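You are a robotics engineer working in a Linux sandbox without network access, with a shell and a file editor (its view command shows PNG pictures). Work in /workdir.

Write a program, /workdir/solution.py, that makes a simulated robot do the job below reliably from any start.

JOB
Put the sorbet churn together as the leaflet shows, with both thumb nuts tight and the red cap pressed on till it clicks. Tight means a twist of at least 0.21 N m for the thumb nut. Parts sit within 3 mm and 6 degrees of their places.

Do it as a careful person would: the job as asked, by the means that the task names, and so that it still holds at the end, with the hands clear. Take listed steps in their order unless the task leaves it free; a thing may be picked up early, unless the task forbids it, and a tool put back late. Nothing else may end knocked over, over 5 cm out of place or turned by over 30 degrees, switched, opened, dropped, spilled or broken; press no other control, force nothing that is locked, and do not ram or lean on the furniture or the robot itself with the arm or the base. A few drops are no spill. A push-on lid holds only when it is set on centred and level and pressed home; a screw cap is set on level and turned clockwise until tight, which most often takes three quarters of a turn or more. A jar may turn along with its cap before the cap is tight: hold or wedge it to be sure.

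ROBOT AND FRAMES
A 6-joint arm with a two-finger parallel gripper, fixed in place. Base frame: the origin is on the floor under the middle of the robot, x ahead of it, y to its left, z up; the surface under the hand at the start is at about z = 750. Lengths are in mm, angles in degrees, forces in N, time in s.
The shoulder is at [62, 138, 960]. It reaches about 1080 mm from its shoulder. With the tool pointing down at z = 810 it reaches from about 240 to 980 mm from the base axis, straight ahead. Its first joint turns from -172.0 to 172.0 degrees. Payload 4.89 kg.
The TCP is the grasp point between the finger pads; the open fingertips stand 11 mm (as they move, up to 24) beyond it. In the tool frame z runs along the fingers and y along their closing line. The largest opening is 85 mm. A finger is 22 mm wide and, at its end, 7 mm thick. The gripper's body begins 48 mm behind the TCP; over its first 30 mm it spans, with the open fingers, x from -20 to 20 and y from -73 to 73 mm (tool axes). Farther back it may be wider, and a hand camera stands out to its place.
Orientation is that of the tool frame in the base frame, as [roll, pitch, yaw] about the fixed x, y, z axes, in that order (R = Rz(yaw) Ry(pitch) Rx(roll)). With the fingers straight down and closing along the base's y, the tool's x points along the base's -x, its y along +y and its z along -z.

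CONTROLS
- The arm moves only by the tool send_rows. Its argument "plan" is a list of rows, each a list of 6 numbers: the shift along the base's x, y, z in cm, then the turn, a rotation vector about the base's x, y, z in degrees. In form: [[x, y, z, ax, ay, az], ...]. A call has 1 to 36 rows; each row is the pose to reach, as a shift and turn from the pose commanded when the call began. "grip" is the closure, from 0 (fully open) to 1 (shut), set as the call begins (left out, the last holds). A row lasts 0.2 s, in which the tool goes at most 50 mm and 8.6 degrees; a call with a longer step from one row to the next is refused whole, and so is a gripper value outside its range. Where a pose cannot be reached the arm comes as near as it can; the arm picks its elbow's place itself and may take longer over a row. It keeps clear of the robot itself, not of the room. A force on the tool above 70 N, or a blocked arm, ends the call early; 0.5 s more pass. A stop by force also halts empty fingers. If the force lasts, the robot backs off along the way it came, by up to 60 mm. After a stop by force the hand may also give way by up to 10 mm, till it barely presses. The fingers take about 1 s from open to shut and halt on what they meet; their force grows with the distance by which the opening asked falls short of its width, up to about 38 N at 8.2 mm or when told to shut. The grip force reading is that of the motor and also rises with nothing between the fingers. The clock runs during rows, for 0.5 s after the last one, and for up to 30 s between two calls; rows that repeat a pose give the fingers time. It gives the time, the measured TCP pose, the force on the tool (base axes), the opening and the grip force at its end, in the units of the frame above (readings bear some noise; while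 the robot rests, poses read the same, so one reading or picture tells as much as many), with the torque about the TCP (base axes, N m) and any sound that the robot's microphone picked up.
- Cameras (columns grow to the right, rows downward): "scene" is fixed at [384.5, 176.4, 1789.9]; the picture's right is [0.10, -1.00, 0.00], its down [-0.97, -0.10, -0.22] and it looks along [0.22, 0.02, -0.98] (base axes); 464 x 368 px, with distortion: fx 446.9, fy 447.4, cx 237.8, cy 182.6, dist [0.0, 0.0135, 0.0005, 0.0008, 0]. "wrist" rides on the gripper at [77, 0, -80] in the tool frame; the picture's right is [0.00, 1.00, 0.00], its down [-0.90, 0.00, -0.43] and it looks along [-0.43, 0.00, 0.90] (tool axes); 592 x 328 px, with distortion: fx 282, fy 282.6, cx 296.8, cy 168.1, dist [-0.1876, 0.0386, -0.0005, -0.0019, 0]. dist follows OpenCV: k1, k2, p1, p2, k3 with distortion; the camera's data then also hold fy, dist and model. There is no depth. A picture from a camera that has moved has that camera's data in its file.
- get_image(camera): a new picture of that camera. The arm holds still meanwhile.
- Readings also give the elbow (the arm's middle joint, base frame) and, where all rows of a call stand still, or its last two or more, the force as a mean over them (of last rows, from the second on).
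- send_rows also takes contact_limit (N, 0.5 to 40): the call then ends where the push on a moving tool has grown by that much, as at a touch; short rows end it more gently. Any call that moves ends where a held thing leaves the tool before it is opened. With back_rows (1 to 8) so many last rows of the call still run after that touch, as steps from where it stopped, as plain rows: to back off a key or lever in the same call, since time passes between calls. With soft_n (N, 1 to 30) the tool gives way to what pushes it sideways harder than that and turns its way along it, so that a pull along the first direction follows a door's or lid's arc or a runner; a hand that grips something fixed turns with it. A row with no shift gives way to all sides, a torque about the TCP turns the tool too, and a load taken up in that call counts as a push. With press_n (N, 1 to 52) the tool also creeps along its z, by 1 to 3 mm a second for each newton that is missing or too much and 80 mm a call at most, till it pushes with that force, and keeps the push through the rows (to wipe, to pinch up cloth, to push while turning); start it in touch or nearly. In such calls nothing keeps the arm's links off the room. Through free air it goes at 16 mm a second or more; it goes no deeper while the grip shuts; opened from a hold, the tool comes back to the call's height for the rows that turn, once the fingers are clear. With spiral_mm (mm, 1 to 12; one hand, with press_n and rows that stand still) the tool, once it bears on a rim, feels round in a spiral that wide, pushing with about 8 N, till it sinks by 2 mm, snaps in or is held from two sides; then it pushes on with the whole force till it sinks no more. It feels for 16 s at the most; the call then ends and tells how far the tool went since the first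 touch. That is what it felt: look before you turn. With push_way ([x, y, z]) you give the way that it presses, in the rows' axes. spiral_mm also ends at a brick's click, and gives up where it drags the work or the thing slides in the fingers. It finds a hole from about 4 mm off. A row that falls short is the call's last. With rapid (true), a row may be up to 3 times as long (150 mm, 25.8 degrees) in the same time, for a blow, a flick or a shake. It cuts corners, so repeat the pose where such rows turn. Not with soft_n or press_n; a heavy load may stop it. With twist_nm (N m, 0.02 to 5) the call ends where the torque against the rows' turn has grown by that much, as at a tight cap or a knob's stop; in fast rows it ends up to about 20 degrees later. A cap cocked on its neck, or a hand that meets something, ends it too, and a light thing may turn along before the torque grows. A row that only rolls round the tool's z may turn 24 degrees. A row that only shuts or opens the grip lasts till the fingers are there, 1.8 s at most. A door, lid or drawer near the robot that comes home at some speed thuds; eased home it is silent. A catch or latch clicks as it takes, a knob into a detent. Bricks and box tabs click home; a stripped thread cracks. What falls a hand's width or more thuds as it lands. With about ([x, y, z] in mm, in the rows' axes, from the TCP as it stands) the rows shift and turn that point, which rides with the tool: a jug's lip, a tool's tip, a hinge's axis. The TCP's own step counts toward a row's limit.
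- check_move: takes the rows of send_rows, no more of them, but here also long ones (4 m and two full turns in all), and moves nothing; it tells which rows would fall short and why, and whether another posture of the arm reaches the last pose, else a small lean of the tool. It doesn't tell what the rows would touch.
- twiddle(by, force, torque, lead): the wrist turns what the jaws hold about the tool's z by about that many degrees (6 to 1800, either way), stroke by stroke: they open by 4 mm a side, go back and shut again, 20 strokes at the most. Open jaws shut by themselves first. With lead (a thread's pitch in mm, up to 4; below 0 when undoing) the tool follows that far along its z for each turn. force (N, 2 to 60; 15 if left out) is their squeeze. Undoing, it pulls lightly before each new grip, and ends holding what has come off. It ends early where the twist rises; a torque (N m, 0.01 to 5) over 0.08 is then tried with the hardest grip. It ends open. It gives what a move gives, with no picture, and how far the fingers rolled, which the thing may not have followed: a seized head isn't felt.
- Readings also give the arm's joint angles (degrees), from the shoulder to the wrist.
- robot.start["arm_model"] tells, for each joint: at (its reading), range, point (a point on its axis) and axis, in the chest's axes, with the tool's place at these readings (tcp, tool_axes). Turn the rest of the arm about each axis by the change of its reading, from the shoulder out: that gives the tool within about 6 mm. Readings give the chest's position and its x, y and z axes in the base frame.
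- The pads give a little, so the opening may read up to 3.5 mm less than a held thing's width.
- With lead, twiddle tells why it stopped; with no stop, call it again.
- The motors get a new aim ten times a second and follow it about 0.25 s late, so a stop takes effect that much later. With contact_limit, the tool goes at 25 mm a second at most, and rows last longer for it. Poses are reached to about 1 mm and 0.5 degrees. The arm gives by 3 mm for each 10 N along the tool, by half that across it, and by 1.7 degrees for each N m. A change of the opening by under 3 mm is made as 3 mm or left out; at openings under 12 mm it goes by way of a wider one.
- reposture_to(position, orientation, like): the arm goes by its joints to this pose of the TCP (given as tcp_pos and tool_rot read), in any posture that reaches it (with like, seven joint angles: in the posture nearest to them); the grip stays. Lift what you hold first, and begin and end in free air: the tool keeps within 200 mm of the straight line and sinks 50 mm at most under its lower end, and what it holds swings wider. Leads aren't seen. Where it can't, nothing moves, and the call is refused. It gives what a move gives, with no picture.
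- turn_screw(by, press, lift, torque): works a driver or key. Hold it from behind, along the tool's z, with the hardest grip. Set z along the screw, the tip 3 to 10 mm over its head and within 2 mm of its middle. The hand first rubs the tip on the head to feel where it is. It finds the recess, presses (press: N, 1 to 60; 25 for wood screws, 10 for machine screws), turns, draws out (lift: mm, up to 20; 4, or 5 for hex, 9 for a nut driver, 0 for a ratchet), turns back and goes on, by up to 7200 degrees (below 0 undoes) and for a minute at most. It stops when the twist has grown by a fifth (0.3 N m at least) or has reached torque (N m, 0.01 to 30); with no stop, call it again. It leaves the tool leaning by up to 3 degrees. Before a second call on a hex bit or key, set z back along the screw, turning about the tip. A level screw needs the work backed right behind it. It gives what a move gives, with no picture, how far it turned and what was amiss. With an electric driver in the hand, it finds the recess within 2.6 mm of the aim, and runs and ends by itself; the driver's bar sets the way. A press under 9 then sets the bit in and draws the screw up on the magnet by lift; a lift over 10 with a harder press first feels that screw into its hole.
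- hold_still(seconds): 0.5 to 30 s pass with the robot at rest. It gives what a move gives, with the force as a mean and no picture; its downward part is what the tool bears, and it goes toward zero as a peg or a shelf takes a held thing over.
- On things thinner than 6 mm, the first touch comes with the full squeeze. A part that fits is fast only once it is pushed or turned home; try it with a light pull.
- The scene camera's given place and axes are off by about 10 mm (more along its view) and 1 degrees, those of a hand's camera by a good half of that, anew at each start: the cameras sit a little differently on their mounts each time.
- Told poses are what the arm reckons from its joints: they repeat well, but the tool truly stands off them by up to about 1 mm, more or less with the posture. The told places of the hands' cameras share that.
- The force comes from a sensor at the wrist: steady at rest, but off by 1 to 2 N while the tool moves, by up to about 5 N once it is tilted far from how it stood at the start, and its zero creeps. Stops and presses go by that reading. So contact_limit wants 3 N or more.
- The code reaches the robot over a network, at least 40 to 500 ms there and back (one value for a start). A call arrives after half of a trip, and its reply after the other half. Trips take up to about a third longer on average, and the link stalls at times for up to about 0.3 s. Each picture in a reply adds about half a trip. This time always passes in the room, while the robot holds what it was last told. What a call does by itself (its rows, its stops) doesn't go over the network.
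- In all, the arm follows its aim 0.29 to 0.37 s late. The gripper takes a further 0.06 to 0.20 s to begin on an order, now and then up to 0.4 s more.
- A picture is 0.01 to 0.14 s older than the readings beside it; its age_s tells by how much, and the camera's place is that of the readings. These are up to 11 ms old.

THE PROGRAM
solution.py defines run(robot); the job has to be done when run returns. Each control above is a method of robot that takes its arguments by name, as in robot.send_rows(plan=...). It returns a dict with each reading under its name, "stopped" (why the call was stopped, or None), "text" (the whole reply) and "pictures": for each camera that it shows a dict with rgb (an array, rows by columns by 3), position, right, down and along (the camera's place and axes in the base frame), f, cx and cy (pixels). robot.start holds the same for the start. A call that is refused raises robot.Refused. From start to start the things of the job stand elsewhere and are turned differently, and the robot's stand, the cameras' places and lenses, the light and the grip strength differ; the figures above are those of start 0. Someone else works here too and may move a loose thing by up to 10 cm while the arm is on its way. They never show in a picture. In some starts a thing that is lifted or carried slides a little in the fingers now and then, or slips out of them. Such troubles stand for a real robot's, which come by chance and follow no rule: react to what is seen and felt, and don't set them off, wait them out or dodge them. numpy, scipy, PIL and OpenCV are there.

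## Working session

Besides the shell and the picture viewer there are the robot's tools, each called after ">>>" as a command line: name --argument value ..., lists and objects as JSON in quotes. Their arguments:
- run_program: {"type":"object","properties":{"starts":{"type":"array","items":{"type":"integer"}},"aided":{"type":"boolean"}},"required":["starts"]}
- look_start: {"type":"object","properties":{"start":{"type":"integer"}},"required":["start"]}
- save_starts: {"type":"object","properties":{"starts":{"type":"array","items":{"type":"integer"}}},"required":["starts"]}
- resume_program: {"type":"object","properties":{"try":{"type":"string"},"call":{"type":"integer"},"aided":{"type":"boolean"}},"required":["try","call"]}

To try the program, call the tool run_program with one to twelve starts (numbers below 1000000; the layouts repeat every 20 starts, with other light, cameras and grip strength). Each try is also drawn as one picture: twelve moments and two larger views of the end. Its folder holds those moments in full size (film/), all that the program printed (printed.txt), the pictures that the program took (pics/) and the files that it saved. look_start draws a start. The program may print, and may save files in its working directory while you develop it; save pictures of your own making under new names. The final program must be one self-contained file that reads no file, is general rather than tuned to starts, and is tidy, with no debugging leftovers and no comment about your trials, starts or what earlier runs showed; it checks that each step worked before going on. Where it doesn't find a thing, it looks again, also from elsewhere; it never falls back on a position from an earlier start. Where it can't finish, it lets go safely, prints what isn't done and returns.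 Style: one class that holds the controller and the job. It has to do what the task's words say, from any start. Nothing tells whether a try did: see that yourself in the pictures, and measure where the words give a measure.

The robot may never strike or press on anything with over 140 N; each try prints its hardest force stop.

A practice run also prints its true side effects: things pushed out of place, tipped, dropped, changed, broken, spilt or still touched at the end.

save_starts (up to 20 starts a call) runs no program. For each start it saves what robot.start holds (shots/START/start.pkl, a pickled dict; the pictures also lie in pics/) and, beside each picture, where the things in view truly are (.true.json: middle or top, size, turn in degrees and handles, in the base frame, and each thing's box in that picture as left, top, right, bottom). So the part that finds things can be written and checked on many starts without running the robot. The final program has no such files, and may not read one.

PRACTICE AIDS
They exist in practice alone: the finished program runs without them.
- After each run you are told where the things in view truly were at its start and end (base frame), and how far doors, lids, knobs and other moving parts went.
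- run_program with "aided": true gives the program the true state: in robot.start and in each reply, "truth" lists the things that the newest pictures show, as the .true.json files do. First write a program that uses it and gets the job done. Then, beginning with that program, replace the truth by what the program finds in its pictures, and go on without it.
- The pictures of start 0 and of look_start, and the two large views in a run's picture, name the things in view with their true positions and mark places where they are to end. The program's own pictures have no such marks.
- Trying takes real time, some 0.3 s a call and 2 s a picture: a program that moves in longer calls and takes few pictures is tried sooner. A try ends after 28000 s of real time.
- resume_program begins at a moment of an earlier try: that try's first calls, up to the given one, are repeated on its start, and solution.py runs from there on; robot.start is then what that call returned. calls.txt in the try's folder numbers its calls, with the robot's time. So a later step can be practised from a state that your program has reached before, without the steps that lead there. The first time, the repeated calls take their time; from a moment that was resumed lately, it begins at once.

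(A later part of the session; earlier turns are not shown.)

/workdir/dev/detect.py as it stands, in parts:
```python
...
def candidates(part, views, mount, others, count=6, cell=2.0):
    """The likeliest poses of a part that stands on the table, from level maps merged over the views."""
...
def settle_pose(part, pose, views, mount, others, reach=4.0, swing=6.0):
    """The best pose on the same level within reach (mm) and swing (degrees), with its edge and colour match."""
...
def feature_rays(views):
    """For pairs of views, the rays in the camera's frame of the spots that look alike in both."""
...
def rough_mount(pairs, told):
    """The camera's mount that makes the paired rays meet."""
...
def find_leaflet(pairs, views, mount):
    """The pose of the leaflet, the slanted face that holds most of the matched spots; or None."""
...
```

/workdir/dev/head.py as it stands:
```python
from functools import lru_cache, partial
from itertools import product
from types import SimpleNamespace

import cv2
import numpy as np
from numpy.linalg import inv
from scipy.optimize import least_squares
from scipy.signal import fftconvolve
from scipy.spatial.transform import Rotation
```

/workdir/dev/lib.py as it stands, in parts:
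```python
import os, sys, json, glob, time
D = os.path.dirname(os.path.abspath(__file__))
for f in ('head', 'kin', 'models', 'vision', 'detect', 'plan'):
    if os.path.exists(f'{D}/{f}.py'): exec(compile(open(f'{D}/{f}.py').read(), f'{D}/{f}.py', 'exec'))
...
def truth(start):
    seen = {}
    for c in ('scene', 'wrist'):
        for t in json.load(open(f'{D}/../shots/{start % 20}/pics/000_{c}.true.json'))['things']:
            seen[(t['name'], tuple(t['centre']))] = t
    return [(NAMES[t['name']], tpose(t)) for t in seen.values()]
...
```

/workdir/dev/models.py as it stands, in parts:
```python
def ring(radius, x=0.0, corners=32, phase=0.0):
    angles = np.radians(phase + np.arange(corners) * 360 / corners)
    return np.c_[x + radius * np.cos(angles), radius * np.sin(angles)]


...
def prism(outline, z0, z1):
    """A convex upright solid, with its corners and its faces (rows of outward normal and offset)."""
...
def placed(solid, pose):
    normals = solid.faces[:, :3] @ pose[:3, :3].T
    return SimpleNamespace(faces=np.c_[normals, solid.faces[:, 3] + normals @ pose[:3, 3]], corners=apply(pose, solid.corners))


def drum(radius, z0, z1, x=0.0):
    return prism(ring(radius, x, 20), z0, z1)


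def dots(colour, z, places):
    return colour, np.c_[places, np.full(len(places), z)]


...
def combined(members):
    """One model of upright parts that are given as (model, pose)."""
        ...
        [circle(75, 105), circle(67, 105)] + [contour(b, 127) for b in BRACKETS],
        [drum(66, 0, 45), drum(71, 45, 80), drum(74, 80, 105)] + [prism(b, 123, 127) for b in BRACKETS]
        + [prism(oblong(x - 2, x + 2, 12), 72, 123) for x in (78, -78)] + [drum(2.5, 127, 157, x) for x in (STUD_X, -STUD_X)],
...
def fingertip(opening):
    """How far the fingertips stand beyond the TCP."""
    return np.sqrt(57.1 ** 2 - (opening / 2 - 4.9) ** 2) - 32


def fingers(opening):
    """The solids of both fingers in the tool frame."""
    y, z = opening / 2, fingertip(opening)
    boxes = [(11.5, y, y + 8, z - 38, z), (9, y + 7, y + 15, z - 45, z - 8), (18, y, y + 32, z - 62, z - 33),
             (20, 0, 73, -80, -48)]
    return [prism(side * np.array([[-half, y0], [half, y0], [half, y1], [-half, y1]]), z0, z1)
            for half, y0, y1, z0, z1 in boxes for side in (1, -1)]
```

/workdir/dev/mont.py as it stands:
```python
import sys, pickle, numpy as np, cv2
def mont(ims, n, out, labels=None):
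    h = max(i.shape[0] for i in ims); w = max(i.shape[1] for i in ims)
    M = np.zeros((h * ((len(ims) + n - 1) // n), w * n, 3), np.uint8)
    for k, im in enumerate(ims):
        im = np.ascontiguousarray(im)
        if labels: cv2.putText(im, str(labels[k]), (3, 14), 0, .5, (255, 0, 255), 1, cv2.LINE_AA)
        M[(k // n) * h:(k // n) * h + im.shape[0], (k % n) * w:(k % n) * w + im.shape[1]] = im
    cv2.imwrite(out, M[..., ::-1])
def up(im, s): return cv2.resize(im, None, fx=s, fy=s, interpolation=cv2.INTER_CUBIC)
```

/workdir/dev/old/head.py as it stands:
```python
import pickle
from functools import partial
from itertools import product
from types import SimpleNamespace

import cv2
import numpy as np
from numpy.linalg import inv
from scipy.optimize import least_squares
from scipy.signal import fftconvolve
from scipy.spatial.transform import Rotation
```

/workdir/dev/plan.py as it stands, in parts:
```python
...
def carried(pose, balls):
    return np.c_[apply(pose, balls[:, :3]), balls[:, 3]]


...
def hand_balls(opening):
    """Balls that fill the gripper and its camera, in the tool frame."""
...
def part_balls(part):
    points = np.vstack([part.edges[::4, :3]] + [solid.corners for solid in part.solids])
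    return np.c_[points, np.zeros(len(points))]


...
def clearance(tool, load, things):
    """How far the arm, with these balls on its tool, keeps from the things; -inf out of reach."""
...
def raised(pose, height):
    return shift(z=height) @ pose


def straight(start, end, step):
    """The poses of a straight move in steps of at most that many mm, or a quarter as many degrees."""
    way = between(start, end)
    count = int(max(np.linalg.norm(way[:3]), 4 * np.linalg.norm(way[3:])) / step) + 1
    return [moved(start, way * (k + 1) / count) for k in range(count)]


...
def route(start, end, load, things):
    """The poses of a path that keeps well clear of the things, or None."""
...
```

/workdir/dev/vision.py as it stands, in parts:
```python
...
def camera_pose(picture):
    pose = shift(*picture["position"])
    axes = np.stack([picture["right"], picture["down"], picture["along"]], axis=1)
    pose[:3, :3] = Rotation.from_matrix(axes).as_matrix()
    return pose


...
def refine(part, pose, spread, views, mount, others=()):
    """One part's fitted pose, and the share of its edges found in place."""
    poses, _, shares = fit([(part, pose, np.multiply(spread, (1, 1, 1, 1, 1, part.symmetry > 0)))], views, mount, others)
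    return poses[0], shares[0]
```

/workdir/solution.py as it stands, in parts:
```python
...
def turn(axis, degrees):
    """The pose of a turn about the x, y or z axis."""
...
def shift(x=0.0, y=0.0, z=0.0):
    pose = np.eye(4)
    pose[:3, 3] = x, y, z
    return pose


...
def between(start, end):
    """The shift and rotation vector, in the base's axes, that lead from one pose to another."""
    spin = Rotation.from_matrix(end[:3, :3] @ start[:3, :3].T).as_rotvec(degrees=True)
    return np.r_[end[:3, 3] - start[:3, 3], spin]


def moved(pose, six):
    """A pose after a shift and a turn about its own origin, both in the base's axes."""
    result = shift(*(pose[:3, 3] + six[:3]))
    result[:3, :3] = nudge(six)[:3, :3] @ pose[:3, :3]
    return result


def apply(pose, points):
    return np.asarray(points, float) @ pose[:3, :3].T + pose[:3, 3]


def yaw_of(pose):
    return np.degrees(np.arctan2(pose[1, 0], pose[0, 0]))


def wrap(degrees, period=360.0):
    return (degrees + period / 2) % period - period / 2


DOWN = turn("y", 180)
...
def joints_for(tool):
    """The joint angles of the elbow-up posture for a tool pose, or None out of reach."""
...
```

View /workdir/runs/006_start1/film.png

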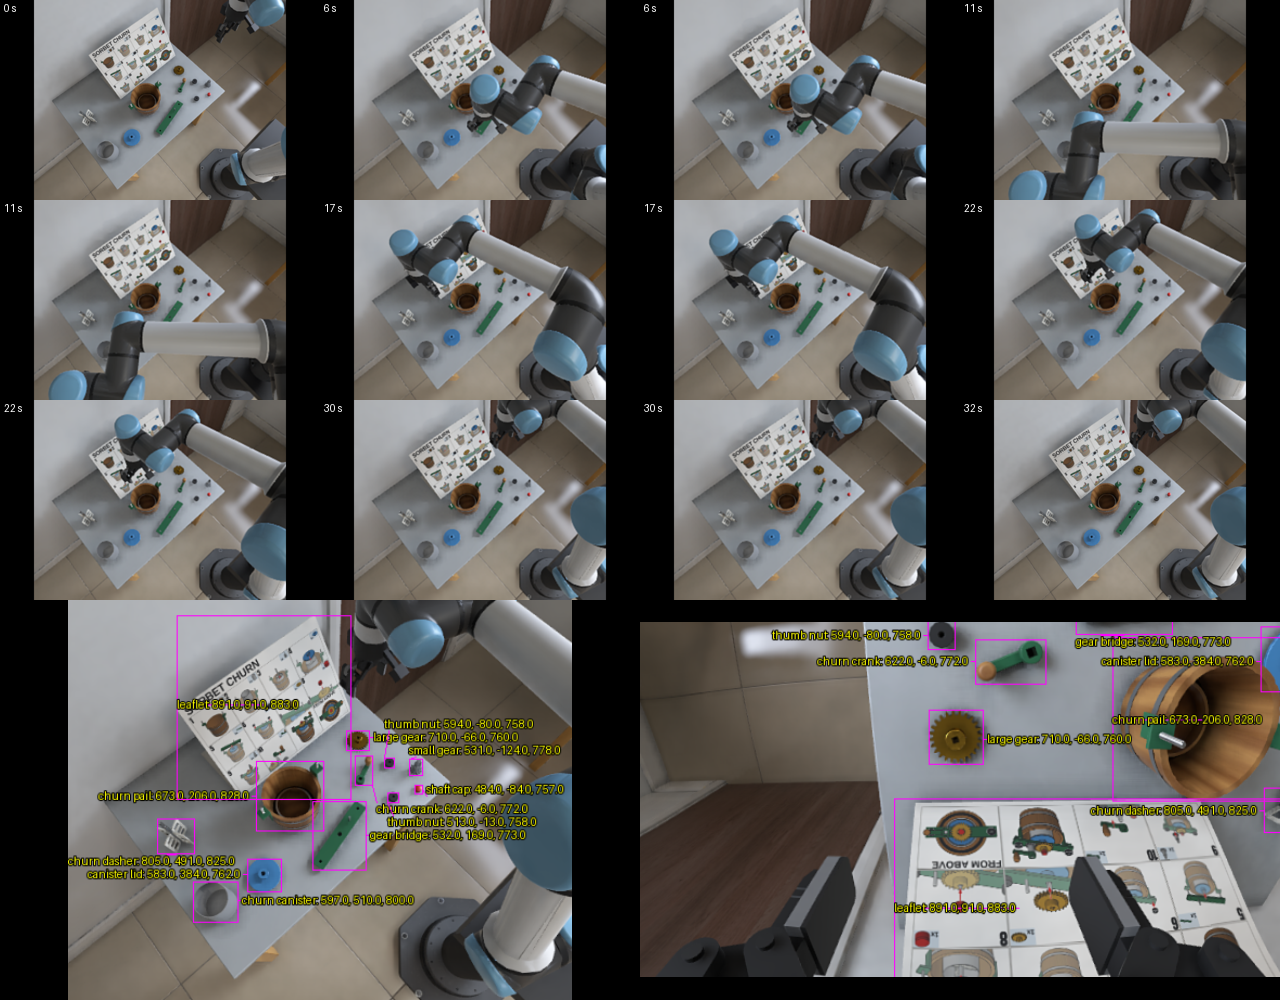

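```bash
cd /workdir/dev
cat > job.py <<'E'
def handling(width, floor, seat, entry, aside, yaws=range(0, 360, 15), spots=(0,), lean=15):
    """How a part is handled.

    It is gripped where it is width wide, with no finger lower than floor, at one of the spots along its x
    and with the tool at one of the yaws, leaning by lean at most. In the churn its foot comes to the height
    seat, and first meets something at the height entry. With the hand shifted by aside, the camera sees past it.
    """
    return SimpleNamespace(width=width, floor=floor, seat=seat, entry=entry, aside=aside, yaws=yaws, spots=spots,
                           lean=lean, opening=min(width + 14, 85))


HANDLING = {
    "canister": handling(80, 80, 18, 160, (-55, 0), lean=45),
    "dasher": handling(10, 103, 20, 160, (-55, 0), lean=45),
    "lid": handling(26, 11.5, 111, 171, (-55, 0)),
    "bridge": handling(36, 4, 127, 171, (-20, 45), yaws=(0, 180), spots=(0, -40, -78, 78), lean=0),
    "nut": handling(27, 4, 143, 157, (-35, 0), yaws=range(15, 360, 30), lean=0),
    "large gear": handling(24, 9.5, 143, 171, (-45, 0)),
    "cap": handling(18, 2.5, 163, 171, (-30, 0)),
    "small gear": handling(20, 14, 143, 173, (-35, 0)),
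    "crank": handling(24.6, 2, 179, 199, (-35, 0), yaws=(0, 180, 25, -25, 155, -155)),
}
SURVEY = [(470, -60, 0), (480, 250, 0), (440, 560, 10), (640, 520, 30), (730, 330, 90), (700, 200, 0), (760, 150, -90),
          (700, -60, 0)]
ON_TABLE = (2, 2, 0.3, 0, 0, 4)


class Trouble(Exception):
    """A step did not work out."""


def tool_pose(reading):
    pose = shift(*reading["tcp_pos"])
    pose[:3, :3] = Rotation.from_euler("xyz", reading["tool_rot"], degrees=True).as_matrix()
    return pose


def backed(tool, way):
    return tool @ shift(z=-way)


def grasp_pose(spec, spot, yaw, tilt):
    """The tool's pose in the frame of the part that it grips."""
    height = spec.floor + 8 * np.cos(np.radians(tilt)) + 11 * abs(np.sin(np.radians(tilt)))
    return backed(shift(spot, 0, height) @ turn("z", yaw) @ turn("y", tilt) @ DOWN, fingertip(spec.width) - 8)


def alike_poses(kind, pose):
    return [pose @ turn("z", yaw) for yaw in range(0, 360, MODELS[kind].symmetry or 15)]


class Churn:
    def __init__(self, robot):
        self.robot, self.reading = robot, robot.start
        self.aim = tool_pose(robot.start)
        self.mount = inv(self.aim) @ camera_pose(robot.start["pictures"]["wrist"])
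        self.things, self.built = [], []
        self.held = self.in_hand = None

    # Moving

    @property
    def tool(self):
        return tool_pose(self.reading)

    @property
    def opening(self):
        return float(np.clip(round(self.reading["grip_width"]), 0, 85))

    def others(self, *left_out):
        """The things that stand about, as (kind, pose)."""
        return [(thing.kind, thing.pose) for thing in self.things if all(thing is not one for one in (self.held, *left_out))]

    def load(self):
        balls = hand_balls(self.opening)
        return np.vstack([balls, carried(self.in_hand, part_balls(MODELS[self.held.kind]))]) if self.held else balls

    def send(self, poses, **options):
        """Moves through the poses and tells whether it came to the end."""
        for first in range(0, len(poses), 20):
            chunk = poses[first:first + 20]
            rows = [(between(self.aim, pose) * (0.1, 0.1, 0.1, 1, 1, 1)).tolist() for pose in chunk]
            self.reading = self.robot.send_rows(plan=rows, **options)
            if self.reading["stopped"]:
                self.aim = self.tool
                return False
            self.aim = chunk[-1]
        return True

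    def glide(self, goal, step=20.0, **options):
        return self.send(straight(self.aim, goal, step) + [goal], **options)

    def travel(self, goal):
        poses = route(self.aim, goal, self.load(), self.others())
        if poses is None:
            raise Trouble("there is no clear way")
        if not self.send(poses + [goal] * 2):
            raise Trouble(f"the arm was stopped: {self.reading['stopped']}")

    def set_opening(self, opening):
        self.send([self.aim] * 2, grip=float(np.clip(1 - opening / 85, 0, 1)))
        self.send([self.aim] * 2)

    def home_in(self, goal):
        """Goes to a nearby pose in free air and works off what the arm falls short by."""
        self.glide(goal, 10)
        for _ in range(3):
            error = between(self.tool, goal)
            if np.linalg.norm(error[:2]) < 0.25 and np.linalg.norm(error[3:]) < 0.3:
                break
            self.send([moved(self.aim, 0.7 * error)] * 2)

    # Seeing

    def look(self):
        view = make_view(self.robot.get_image(camera="wrist")["pictures"]["wrist"], self.tool, self.opening)
        if self.held:
            view.hand += [placed(solid, self.in_hand) for solid in MODELS[self.held.kind].solids]
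        return view

    def survey(self):
        views = []
        for x, y, yaw in SURVEY:
            self.travel(shift(x, y, TABLE_Z + 295) @ turn("z", yaw) @ DOWN)
            views.append(self.look())
        return views

    def find(self, kind, views, others):
        """The pose of the best match for a part on the table, or None."""
        part = MODELS[kind]
        matches = [settle_pose(part, pose, views, self.mount, others) for pose in candidates(part, views, self.mount, others, 3)]
        matches = [(share * colour, pose) for pose, share, colour in matches if share > 0.25 and colour > 0.3]
        return max(matches, key=lambda match: match[0])[1] if matches else None

    def take_stock(self):
        views = self.survey()
        pairs = feature_rays(views)
        self.mount = rough_mount(pairs, self.mount)
        leaflet = find_leaflet(pairs, views, self.mount)
        if leaflet is not None:
            self.things.append(SimpleNamespace(kind="leaflet", pose=leaflet))
        for kinds in (("pail", "bridge", "lid"), ("large gear", "crank", "cap", "canister", "dasher", "nut", "nut", "small gear")):
            for kind in kinds:
                pose = self.find(kind, views, self.others())
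                if pose is None:
                    raise Trouble(f"the {kind} is not to be seen")
                self.things.append(SimpleNamespace(kind=kind, pose=pose))
            self.fit_mount([thing for thing in self.things if thing.kind != "leaflet"], views, (4, 4, 4, 0.5, 0.5, 0.5))

    def fit_mount(self, things, views, spread):
        for _ in range(2):
            items = [(MODELS[thing.kind], thing.pose, (3, 3, 0, 0, 0, 2)) for thing in things]
            poses, self.mount, _ = fit(items, views, self.mount, self.others(), spread)
            for thing, pose in zip(things, poses):
                thing.pose = pose

    def calibrate(self):
        """Fits the camera's mount to close views of a flat part from several sides."""
        for thing in self.named("large gear") + self.named("lid"):
            x, y = thing.pose[:2, 3]
            stations = [shift(x, y, TABLE_Z + height) @ turn("z", np.degrees(np.arctan2(y, x)) + yaw) @ DOWN
                        for height, yaw in ((150, -120), (150, 0), (150, 100), (70, 100), (70, 0), (70, -120))]
            stations = [station for station in stations if clearance(station, self.load(), self.others()) > 12]
            if len(stations) >= 5:
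                views = []
                for station in stations:
                    self.travel(station)
                    views.append(self.look())
                if self.locate(thing, views):
                    return self.fit_mount([thing], views, (2, 2, 2, 0.4, 0.4, 0.4))

    def locate(self, thing, views, reach=5.0, swing=8.0):
        """Updates the pose of a thing that is about where it was, and tells whether it is."""
        part, others = MODELS[thing.kind], self.others(thing)
        pose, share, colour = settle_pose(part, thing.pose, views, self.mount, others, reach, swing)
        if share < 0.35:
            return False
        thing.pose = pose
        return True

    def locate_churn(self, views):
        """Updates the poses of the pail and all that is fitted to it, and tells whether they were found."""
        pail = self.built[0].pose
        whole = combined([(MODELS[thing.kind], inv(pail) @ thing.pose) for thing in self.built])
        pose, share, _ = settle_pose(whole, pail, views, self.mount, self.others(*self.built), 4.0, 2.0)
        if share < 0.25:
            return False
        for thing in self.built:
            thing.pose = pose @ inv(pail) @ thing.pose
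        return True

    def locate_held(self, view):
        """Updates the pose of the part in the hand."""
        bare = SimpleNamespace(**{**vars(view), "hand": fingers(self.opening)})
        part, pose = MODELS[self.held.kind], view.tool @ self.in_hand
        pose, share = refine(part, pose, (1, 1, 0.5, 0.7, 0.7, 2), [bare], self.mount)
        self.in_hand = inv(view.tool) @ pose

    def named(self, kind):
        return [thing for thing in self.things if thing.kind == kind]

    # Picking up

    def choose_grasp(self, thing, goals):
        """The best grasp that also lets the part be put at one of the goals, or None."""
        spec, others = HANDLING[thing.kind], self.others(thing)
        hand, options = hand_balls(spec.opening), []
        for spot, yaw, tilt in product(spec.spots[:1], spec.yaws, (0, 15, -15, 30, -30, 45)):
            grasp = grasp_pose(spec, spot, yaw, tilt)
            tool = thing.pose @ grasp
            if abs(tilt) <= spec.lean and joints_for(tool) is not None:
                room = min(clearance(backed(tool, way), hand, others) for way in (0, 30, 70, 120))
                if room > 3 and gap(carried(tool, hand), [(thing.kind, thing.pose)]) > 0.5:
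                    options.append((min(room, 14) - 0.4 * abs(tilt) + 0.1 * tilt - abs(joints_for(tool)[5]) / 100, grasp))
        for _, grasp in sorted(options, key=lambda option: -option[0]):
            if any(self.room_to_fit(thing, goal, grasp) > 1 for goal in goals):
                return grasp
        return None

    def room_to_fit(self, thing, goal, grasp):
        """The hand's clearance while it brings a part down to the goal and lets go."""
        spec, tool = HANDLING[thing.kind], goal @ grasp
        high = raised(tool, spec.entry - spec.seat + 20)
        return min(clearance(pose, hand_balls(spec.opening), self.others(thing))
                   for pose in (tool, backed(tool, 60), high, high @ shift(*spec.aside)))

    def pick(self, thing, goals):
        spec = HANDLING[thing.kind]
        grasp = self.choose_grasp(thing, goals)
        if grasp is None:
            raise Trouble(f"the {thing.kind} cannot be gripped where it stands")
        self.set_opening(min(spec.width + 40, 85))
        views = []
        for way in (120, 60):
            self.travel(backed(thing.pose @ grasp, way))
            views.append(self.look())
            if not self.locate(thing, views):
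                raise Trouble(f"the {thing.kind} is not where it was")
        self.set_opening(spec.opening)
        tool = thing.pose @ grasp
        self.home_in(backed(tool, 45))
        if not self.glide(self.aim @ shift(z=45), 3, contact_limit=6):
            raise Trouble(f"the fingers met something by the {thing.kind}")
        self.set_opening(spec.width - 10)
        if abs(self.reading["grip_width"] - spec.width + 1.5) > 3.5:
            raise Trouble(f"the fingers missed the {thing.kind}")
        self.held, self.in_hand = thing, inv(self.tool) @ thing.pose
        self.in_hand[1, 3] = inv(grasp)[1, 3]
        self.glide(raised(self.aim, 25), 6)
        self.locate_held(self.look())

    # Fitting

    def seat_of(self, kind, x):
        return self.built[0].pose @ shift(x, 0, HANDLING[kind].seat)

    def fit_part(self, thing, x, guide):
        spec = HANDLING[thing.kind]
        goals = alike_poses(thing.kind, self.seat_of(thing.kind, x))
        if thing.kind == "bridge":
            goals = [goals[0], goals[0] @ turn("z", 180)]
        self.pick(thing, goals)
        grasp = inv(self.in_hand)

        def merit(goal):
            room = self.room_to_fit(thing, goal, grasp)
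            return min(room, 8) - abs(joints_for(goal @ grasp)[5]) / 100 if room > 0 else -np.inf

        goal = max(goals, key=merit)
        in_churn = inv(self.built[0].pose) @ goal
        above = spec.entry - spec.seat
        self.travel(moved(raised(goal @ grasp, above + 15), np.r_[(goal @ grasp)[:2, :2] @ spec.aside, 0, 0, 0, 0]))
        views = [self.look()]
        if not self.locate_churn(views):
            raise Trouble("the pail is not where it was")
        self.locate_held(views[0])
        guide.pose, _ = refine(MODELS[guide.kind], guide.pose, (1, 1, 0.3, 0, 0, 1), views, self.mount, self.others(guide))
        goal = self.built[0].pose @ in_churn
        spot = apply(guide.pose, (abs(x) if guide.kind == "bridge" else x if guide.kind == "pail" else 0, 0, 0))
        goal[:2, 3] = spot[:2]
        self.home_in(raised(goal, above + 5) @ inv(self.in_hand))
        self.look()
        self.insert(goal)
        if thing.kind == "nut":
            self.screw()
        thing.pose = self.tool @ self.in_hand
        self.set_opening(spec.opening)
        self.held = None
        self.built.append(thing)
        thing.pose = shift(*thing.pose[:3, 3]) @ turn("z", yaw_of(thing.pose))
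        self.glide(backed(self.aim, 45), 6)
        self.set_opening(85)
        view = self.look()
        thing.pose, share = refine(MODELS[thing.kind], thing.pose, (1, 1, 1, 0, 0, 2), [view], self.mount, self.others(thing))
        print(f"The {thing.kind} is fitted.")

    def height_over(self, goal):
        return (self.tool @ self.in_hand)[2, 3] - goal[2, 3]

    def insert(self, goal):
        for attempt in range(4):
            self.glide(raised(self.aim, -self.height_over(goal) - 6), 1.2, contact_limit=4)
            print(self.held.kind, "height", round(self.height_over(goal), 1), self.reading["ft_force"])
            if self.height_over(goal) < 3 or self.held.kind == "nut":
                return
            self.send([self.aim] * 5, press_n=8, spiral_mm=3, push_way=[0, 0, -1])
            self.aim = self.tool
            print(self.held.kind, "spiral", round(self.height_over(goal), 1), self.reading["ft_force"])
        raise Trouble(f"the {self.held.kind} does not go home")

    def screw(self):
        for _ in range(3):
            self.reading = self.robot.twiddle(by=720, force=20, torque=0.3, lead=1.0)
            self.aim = self.tool

    def run(self):
        try:
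            self.take_stock()
            self.calibrate()
            self.built = self.named("pail")
            one = {thing.kind: thing for thing in self.things}
            self.fit_part(one["canister"], 0, one["pail"])
            self.fit_part(one["dasher"], 0, one["canister"])
            self.fit_part(one["lid"], 0, one["dasher"])
            self.fit_part(one["bridge"], 0, one["pail"])
            for nut, x in zip(self.named("nut"), (STUD_X, -STUD_X)):
                self.fit_part(nut, x, one["pail"])
        except Trouble as trouble:
            print(f"Not done: {trouble}.")


def run(robot):
    Churn(robot).run()
E
cat > tail.py <<'E'


# ---- dev tail ----
import pickle, time, traceback, sys
LOG = open('log.txt', 'w'); VIEWS = []; FITS = []
def _f(p): return ' '.join(f'{v:.1f}' for v in np.r_[p[:3, 3], Rotation.from_matrix(p[:3, :3]).as_euler('xyz', degrees=True)])
def _v(a, n=1): return ','.join(f'{v:.{n}f}' for v in a)
def L(*a): print(*a, file=LOG, flush=True)
class Proxy:
    def __init__(s, r): s.r = r; s.start = r.start; s.Refused = r.Refused; s.n = 0; s.job = None; s.texts = []
    def __getattr__(s, name):
        def call(**kw):
            out = getattr(s.r, name)(**kw); s.n += 1
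            s.texts.append((s.n, name, kw, {k: v for k, v in out.items() if k != 'pictures'}))
            if name != 'get_image':
                o = {k: (round(v, 2) if isinstance(v, float) else v) for k, v in kw.items() if k != 'plan'}
                pl = f"{len(kw['plan'])}r[{_v(np.array(kw['plan'][-1]) * [10, 10, 10, 1, 1, 1])}]" if 'plan' in kw else name
                extra = ' | '.join(l for l in out['text'].split('\n') if l.split(':')[0] not in ('time', 'tcp_pos', 'tool_rot', 'ft_force', 'ft_torque', 'grip_width', 'grip_force', 'joint angles', 'elbow', 'chest position', 'chest axes'))
                L(f"#{s.n} t{out.get('time')} {pl} {o or ''} p={_v(out['tcp_pos'])} r={_v(out['tool_rot'])} F={_v(out['ft_force'])} T={_v(out['ft_torque'], 2)} w={out['grip_width']} {extra}")
            return out
        return call
def _name(part): return next((k for k, m in MODELS.items() if m is part), 'whole')
_make_view, _fit = make_view, fit
def make_view(picture, tool, opening):
    v = _make_view(picture, tool, opening); v.n = PROXY.n; VIEWS.append(v)
    L(f'view {v.n} cam-in-tool {_f(inv(tool) @ camera_pose(picture))}'); return v
def fit(items, views, mount, others=(), mount_spread=(0,) * 6):
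    out = _fit(items, views, mount, others, mount_spread)
    FITS.append(dict(names=[_name(i[0]) for i in items], parts=[i[0] if _name(i[0]) == 'whole' else None for i in items], before=[i[1] for i in items], poses=out[0], mount=out[1], shares=out[2], views=[v.n for v in views], others=list(others), hands=[v.hand for v in views[-1:]]))
    if len(items) == 1 and not any(mount_spread): L(f"fit{len(FITS) - 1} {_name(items[0][0])} v{[v.n for v in views][-3:]} {_f(out[0][0])} d={_v(between(items[0][1], out[0][0]))} s={out[2][0]:.2f}")
    else: L(f"fit{len(FITS) - 1} mount {_f(out[1])} s={_v(out[2], 2)}")
    return out
_print = print
def print(*a, **k):
    _print(*a, **k)
    if 'file' not in k: _print('>>', *a, file=LOG, flush=True)
def _trace(name):
    f = getattr(Churn, name)
    def g(self, *a, **k):
        L('==', name, *[x.kind for x in a if hasattr(x, 'kind')]); return f(self, *a, **k)
    setattr(Churn, name, g)
for _n in ('pick', 'fit_part', 'insert', 'calibrate', 'screw', 'survey', 'relocate', 'let_go'):
    if hasattr(Churn, _n): _trace(_n)
_run = run
def run(robot):
    global PROXY
    PROXY = Proxy(robot)
    try: _run(PROXY)
    except Exception: L(traceback.format_exc()); _print('CRASH', traceback.format_exc()[-600:])
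    pickle.dump(dict(views={v.n: dict(tool=v.tool, hand=v.hand) for v in VIEWS}, fits=FITS, texts=PROXY.texts), open('log.pkl', 'wb'))
E
cat > build.sh <<'E'
#!/bin/bash
cd /workdir/dev
{ cat head.py; for f in kin models vision detect plan job; do echo; echo; cat $f.py; done; [ "$1" = final ] || { cat tail.py; [ -n "$1" ] && cat $1; }; } > ../solution.py
python3 -m py_compile ../solution.py && wc -l ../solution.py
E
chmod +x build.sh; ./build.sh
sed -i "s/'detect', 'plan')/'detect', 'plan', 'job')/; s/^import os, sys, json, glob, time/import os, sys, json, glob, time, pickle/" lib.py
cat > t5.py <<'E'
from lib import *
class R:
    start=pickle.load(open('../shots/0/start.pkl','rb'))
for st in range(20):
    c=Churn(R); TR=truth(st)
    for n,p in TR:
        if n=='leaflet':
            p=shift(p[0,3],p[1,3],750)@turn('z',wrap(yaw_of(p),90))@shift(-95)@turn('x',90)
        c.things.append(SimpleNamespace(kind=n,pose=p))
    c.built=c.named('pail'); out=[]; t0=time.time()
    if not c.built: print(st,'no pail'); continue
    for k,x in (('canister',0),('dasher',0),('lid',0),('bridge',0),('nut',88),('nut',-88),('large gear',0),('cap',0),('small gear',44),('crank',44)):
        T=[t for t in c.named(k) if all(t is not b for b in c.built)]
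        if not T: out.append(k+' ?'); continue
        t=T[0]; goals=alike_poses(k,c.seat_of(k,x)); g=c.choose_grasp(t,goals)
        if g is None: out.append(k.upper()+' NONE')
        else:
            tilt=np.degrees(np.arcsin(np.clip(g[2,0],-1,1)))
            if abs(tilt)>1: out.append(f'{k} {tilt:.0f}')
        t.pose=goals[0]; c.built.append(t)
    print(st,len(c.named('leaflet')),out,round(time.time()-t0,1))
E
python3 t5.py
```

```text
1099 ../solution.py
0 0 ['CANISTER NONE', 'dasher 15', 'BRIDGE NONE'] 4.5
1 0 ['CANISTER NONE', 'dasher 15'] 11.1
2 0 ['CANISTER NONE', 'dasher 30', 'BRIDGE NONE', 'small gear 15'] 3.7
3 1 ['CANISTER NONE', 'BRIDGE NONE'] 3.8
4 0 ['CANISTER NONE'] 2.5
5 1 ['CANISTER NONE', 'dasher 15'] 6.6
6 0 ['CANISTER NONE', 'dasher 15', 'cap 15', 'small gear 15'] 3.1
7 0 ['CANISTER NONE', 'crank 15'] 1.3
8 0 ['CANISTER NONE', 'dasher 30', 'cap 15'] 1.3
9 0 ['CANISTER NONE', 'dasher 30'] 2.0
10 0 ['CANISTER NONE'] 6.0
11 0 ['CANISTER NONE', 'dasher 15'] 6.6
12 0 ['CANISTER NONE'] 11.5
13 0 ['CANISTER NONE'] 5.1
14 0 ['CANISTER NONE', 'BRIDGE NONE'] 2.7
15 0 ['CANISTER NONE', 'dasher 15'] 3.1
16 0 ['CANISTER NONE'] 3.2
17 0 ['CANISTER NONE', 'cap 15'] 6.2
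18 0 ['CANISTER NONE', 'small gear 15'] 2.8
19 0 ['CANISTER NONE', 'dasher 15', 'NUT NONE'] 9.9
```

```bash
cd /workdir/dev
python3 - <<'E'
m=open('models.py').read()
m=m.replace('''def dots(''','''def tube(inner, outer, z0, z1):
    inside, outside = ring(inner, corners=10), ring(outer / np.cos(np.pi / 14), corners=10)
    return [prism(np.array([inside[k - 1], outside[k - 1], outside[k], inside[k]]), z0, z1) for k in range(10)]


def dots(''',1)
m=m.replace("[drum(66, 0, 45), drum(71, 45, 80), drum(74, 80, 105)] + [prism","[drum(66, 0, 45), drum(71, 45, 80)] + tube(68, 74, 80, 105) + [prism")
open('models.py','w').write(m)
E
./build.sh; sed -i 's/range(20)/(4,7,8,10,12,16,18)/' t5.py; python3 t5.py
```

```text
1104 ../solution.py
4 0 ['canister 15'] 1.9
7 0 ['canister 45', 'crank 15'] 2.9
8 0 ['canister 30', 'dasher 30', 'cap 15'] 1.8
10 0 [] 2.1
12 0 [] 2.3
16 0 ['canister 15'] 1.4
18 0 ['canister 30', 'small gear 15'] 1.6
```

>>> run_program --starts '[10,16]'

```text
start 10: the program ran to its end; ended at 0 s after 0 calls; force stops 0; side effects: none; picture: runs/007_start10/film.png
truly, at the start (base frame, mm): churn pail middle [725.0, 232.0, 828.0], turned -163.0 degrees; churn canister middle [769.0, 423.0, 800.0], turned 95.0 degrees; churn dasher middle [675.0, 560.0, 825.0], turned -34.0 degrees; canister lid middle [566.0, 400.0, 762.0], turned -166.0 degrees; gear bridge middle [532.0, 143.0, 773.0], turned -90.0 degrees; large gear middle [772.0, 63.0, 760.0], turned -105.0 degrees; small gear middle [676.0, 9.0, 778.0], turned 72.0 degrees; churn crank middle [803.0, -43.0, 772.0], turned 74.0 degrees; thumb nut middle [672.0, 393.0, 758.0], turned 140.0 degrees; thumb nut middle [711.0, -52.0, 758.0], turned 47.0 degrees; shaft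 cap middle [810.0, -128.0, 757.0], turned -146.0 degrees
truly, at the end (base frame, mm): churn pail middle [725.0, 232.0, 828.0], turned -163.0 degrees; churn canister middle [769.0, 423.0, 800.0], turned 95.0 degrees; churn dasher middle [675.0, 560.0, 825.0], turned -34.0 degrees; canister lid middle [566.0, 400.0, 762.0], turned -166.0 degrees; gear bridge middle [532.0, 143.0, 773.0], turned -90.0 degrees; large gear middle [772.0, 63.0, 760.0], turned -105.0 degrees; small gear middle [676.0, 9.0, 778.0], turned 72.0 degrees; churn crank middle [803.0, -43.0, 772.0], turned 74.0 degrees; thumb nut middle [672.0, 393.0, 758.0], turned 140.0 degrees; thumb nut middle [711.0, -52.0, 758.0], turned 47.0 degrees; shaft cap middle [810.0, -128.0, 757.0], turned -146.0 degrees
CRASH n f(self, *a, **k)
                                                                      ~^^^^^^^^^^^^^^^
  File "solution.py", line 845, in survey
    self.travel(shift(x, y, TABLE_Z + 295) @ turn("z", yaw) @ DOWN)
    ~~~~~~~~~~~^^^^^^^^^^^^^^^^^^^^^^^^^^^^^^^^^^^^^^^^^^^^^^^^^^^^
  File "solution.py", line 815, in travel
    poses = route(self.aim, goal, self.load(), self.others())
  File "solution.py", line 708, in route
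    levels = [0] * near + [TABLE_Z + height for height in (175, 210, 250, 290)]
             ~~~~^~~~~~
TypeError: can't multiply sequence by non-int of type 'numpy.bool'

start 16: the program ran to its end; ended at 0 s after 0 calls; force stops 0; side effects: none; picture: runs/007_start16/film.png
truly, at the start (base frame, mm): churn pail middle [719.0, 273.0, 828.0], turned -88.0 degrees; churn canister middle [886.0, 438.0, 800.0], turned -158.0 degrees; churn dasher middle [701.0, 459.0, 825.0], turned 40.0 degrees; canister lid middle [558.0, 519.0, 762.0], turned -94.0 degrees; gear bridge middle [567.0, 336.0, 773.0], turned -112.0 degrees; large gear middle [649.0, 15.0, 760.0], turned -4.0 degrees; small gear middle [824.0, 60.0, 778.0], turned 174.0 degrees; churn crank middle [529.0, -42.0, 772.0], turned -59.0 degrees; thumb nut middle [523.0, 173.0, 758.0], turned 60.0 degrees; thumb nut middle [605.0, 168.0, 758.0], turned 11.0 degrees; shaft cap middle [752.0, -77.0, 757.0], turned -104.0 degrees
truly, at the end (base frame, mm): churn pail middle [719.0, 273.0, 828.0], turned -88.0 degrees; churn canister middle [886.0, 438.0, 800.0], turned -158.0 degrees; churn dasher middle [701.0, 459.0, 825.0], turned 40.0 degrees; canister lid middle [558.0, 519.0, 762.0], turned -94.0 degrees; gear bridge middle [567.0, 336.0, 773.0], turned -112.0 degrees; large gear middle [649.0, 15.0, 760.0], turned -4.0 degrees; small gear middle [824.0, 60.0, 778.0], turned 174.0 degrees; churn crank middle [529.0, -42.0, 772.0], turned -59.0 degrees; thumb nut middle [523.0, 173.0, 758.0], turned 60.0 degrees; thumb nut middle [605.0, 168.0, 758.0], turned 11.0 degrees; shaft cap middle [752.0, -77.0, 757.0], turned -104.0 degrees
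CRASH n f(self, *a, **k)
                                                                      ~^^^^^^^^^^^^^^^
  File "solution.py", line 845, in survey
    self.travel(shift(x, y, TABLE_Z + 295) @ turn("z", yaw) @ DOWN)
    ~~~~~~~~~~~^^^^^^^^^^^^^^^^^^^^^^^^^^^^^^^^^^^^^^^^^^^^^^^^^^^^
  File "solution.py", line 815, in travel
    poses = route(self.aim, goal, self.load(), self.others())
  File "solution.py", line 708, in route
    levels = [0] * near + [TABLE_Z + height for height in (175, 210, 250, 290)]
             ~~~~^~~~~~
TypeError: can't multiply sequence by non-int of type 'numpy.bool'
```

```bash
cd /workdir/dev
sed -i 's/    levels = \[0\] \* near + \[TABLE_Z + height for height in (175, 210, 250, 290)\]/    levels = ([0] if near else []) + [TABLE_Z + height for height in (175, 210, 250, 290)]/' plan.py; ./build.sh
cat > t6.py <<'E'
from lib import *
import types
S=pickle.load(open('../shots/10/start.pkl','rb'))
class Mock:
    start=S
    def __init__(s): s.T=tool_pose(S); s.w=85; s.n=0
    def rd(s): return dict(tcp_pos=s.T[:3,3].copy(),tool_rot=Rotation.from_matrix(s.T[:3,:3]).as_euler('xyz',degrees=True),stopped=None,grip_width=s.w,ft_force=[0,0,0],text='',ft_torque=[0,0,0])
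    def send_rows(s,plan,grip=None,**k):
        P=[s.T]+[moved(s.T,np.array(r)*[10,10,10,1,1,1]) for r in plan]; s.n+=len(plan)
        for a,b in zip(P,P[1:]):
            d=between(a,b); assert np.linalg.norm(d[:3])<50 and np.linalg.norm(d[3:])<8.6,d
        s.T=P[-1]
        if grip is not None:
            w=85*(1-grip); s.w=w+9 if any(abs(w-max(h.width-10,0))<.01 for h in HANDLING.values()) else w
        return s.rd()
    def twiddle(s,**k): return s.rd()
    def get_image(s,camera): return dict(pictures=S['pictures'])
m=Mock(); c=Churn(m)
c.survey()
c.things=[SimpleNamespace(kind=n,pose=p) for n,p in truth(10)]
c.take_stock=lambda:None
settle_pose=lambda part,pose,*a,**k:(pose,1,1)
refine=lambda part,pose,*a,**k:(pose,1)
fit=lambda items,views,mount,*a:([i[1] for i in items],mount,0)
t=time.time(); c.run(); print(time.time()-t,m.n)
E
python3 t6.py
```

```text
1104 ../solution.py
Not done: the canister is not where it was.
3.0195670127868652 323
```

```bash
cd /workdir/dev
sed -i 's/^settle_pose=/import lib\nlib.settle_pose=/; s/^refine=/lib.refine=/; s/^fit=/lib.fit=/' t6.py; python3 t6.py
```

```text
canister height -6.0 [0, 0, 0]
The canister is fitted.
dasher height -6.0 [0, 0, 0]
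The dasher is fitted.
lid height -6.0 [0, 0, 0]
The lid is fitted.
bridge height -6.0 [0, 0, 0]
The bridge is fitted.
nut height -6.0 [0, 0, 0]
The nut is fitted.
nut height -6.0 [0, 0, 0]
The nut is fitted.
3.6321325302124023 1188
```

>>> run_program --starts '[10,16]'

```text
start 10: the program ran to its end; ended at 103 s after 38 calls; force stops 0; side effects: none; picture: runs/008_start10/film.png
truly, at the start (base frame, mm): churn pail middle [725.0, 232.0, 828.0], turned -163.0 degrees; churn canister middle [769.0, 423.0, 800.0], turned 95.0 degrees; churn dasher middle [675.0, 560.0, 825.0], turned -34.0 degrees; canister lid middle [566.0, 400.0, 762.0], turned -166.0 degrees; gear bridge middle [532.0, 143.0, 773.0], turned -90.0 degrees; large gear middle [772.0, 63.0, 760.0], turned -105.0 degrees; small gear middle [676.0, 9.0, 778.0], turned 72.0 degrees; churn crank middle [803.0, -43.0, 772.0], turned 74.0 degrees; thumb nut middle [672.0, 393.0, 758.0], turned 140.0 degrees; thumb nut middle [711.0, -52.0, 758.0], turned 47.0 degrees; shaft cap middle [810.0, -128.0, 757.0], turned -146.0 degrees
truly, at the end (base frame, mm): churn pail middle [725.0, 232.0, 828.0], turned -163.0 degrees; churn canister middle [832.0, 374.0, 800.0], turned 88.0 degrees; churn dasher middle [675.0, 560.0, 825.0], turned -34.0 degrees; canister lid middle [566.0, 400.0, 762.0], turned -166.0 degrees; gear bridge middle [532.0, 143.0, 773.0], turned -90.0 degrees; large gear middle [772.0, 63.0, 760.0], turned -105.0 degrees; small gear middle [676.0, 9.0, 778.0], turned 72.0 degrees; churn crank middle [803.0, -43.0, 772.0], turned 74.0 degrees; thumb nut middle [672.0, 393.0, 758.0], turned 140.0 degrees; thumb nut middle [711.0, -52.0, 758.0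], turned 47.0 degrees; shaft cap middle [810.0, -128.0, 757.0], turned -146.0 degrees; leaflet middle [974.0, 73.0, 883.0], turned -88.0 degrees
Not done: the canister is not where it was.

start 16: the program ran to its end; ended at 527 s after 228 calls; force stops 0; side effects: none; picture: runs/008_start16/film.png
truly, at the start (base frame, mm): churn pail middle [719.0, 273.0, 828.0], turned -88.0 degrees; churn canister middle [886.0, 438.0, 800.0], turned -158.0 degrees; churn dasher middle [701.0, 459.0, 825.0], turned 40.0 degrees; canister lid middle [558.0, 519.0, 762.0], turned -94.0 degrees; gear bridge middle [567.0, 336.0, 773.0], turned -112.0 degrees; large gear middle [649.0, 15.0, 760.0], turned -4.0 degrees; small gear middle [824.0, 60.0, 778.0], turned 174.0 degrees; churn crank middle [529.0, -42.0, 772.0], turned -59.0 degrees; thumb nut middle [523.0, 173.0, 758.0], turned 60.0 degrees; thumb nut middle [605.0, 168.0, 758.0], turned 11.0 degrees; shaft cap middle [752.0, -77.0, 757.0], turned -104.0 degrees
truly, at the end (base frame, mm): churn pail middle [718.0, 268.0, 828.0], turned -85.0 degrees; churn canister middle [714.0, 267.0, 816.0], turned -32.0 degrees; churn dasher middle [711.0, 267.0, 845.0], turned 6.0 degrees; canister lid middle [710.0, 266.0, 871.0], turned -100.0 degrees; gear bridge middle [707.0, 266.0, 898.0], turned -78.0 degrees; large gear middle [649.0, 15.0, 760.0], turned -4.0 degrees; small gear middle [824.0, 60.0, 778.0], turned 174.0 degrees; churn crank middle [529.0, -42.0, 772.0], turned -59.0 degrees; thumb nut middle [857.0, 210.0, 758.0], turned -62.0 degrees; thumb nut middle [691.0, 354.0, 899.0], turned -141.0 degrees; shaft cap middle [752.0, -77.0, 757.0], turned -104.0 degrees; leaflet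 middle [980.0, 137.0, 883.0], turned -89.0 degrees
canister height -2.2 [0.9, 0.1, -2.2]
The canister is fitted.
dasher height -2.7 [0.3, -0.1, 1.0]
The dasher is fitted.
lid height -5.1 [-0.3, 0.0, 2.9]
The lid is fitted.
bridge height 34.1 [0.6, -0.4, 0.6]
bridge spiral 14.4 [0.6, 0.1, 1.1]
bridge height 14.4 [0.5, -0.1, 0.5]
bridge spiral 2.2 [1.3, 0.3, 1.1]
bridge height 1.9 [1.2, 0.2, 0.6]
The bridge is fitted.
nut height 8.6 [0.4, 0.2, 0.4]
The nut is fitted.
nut height 8.7 [0.3, 0.0, 0.4]
The nut is fitted.
```

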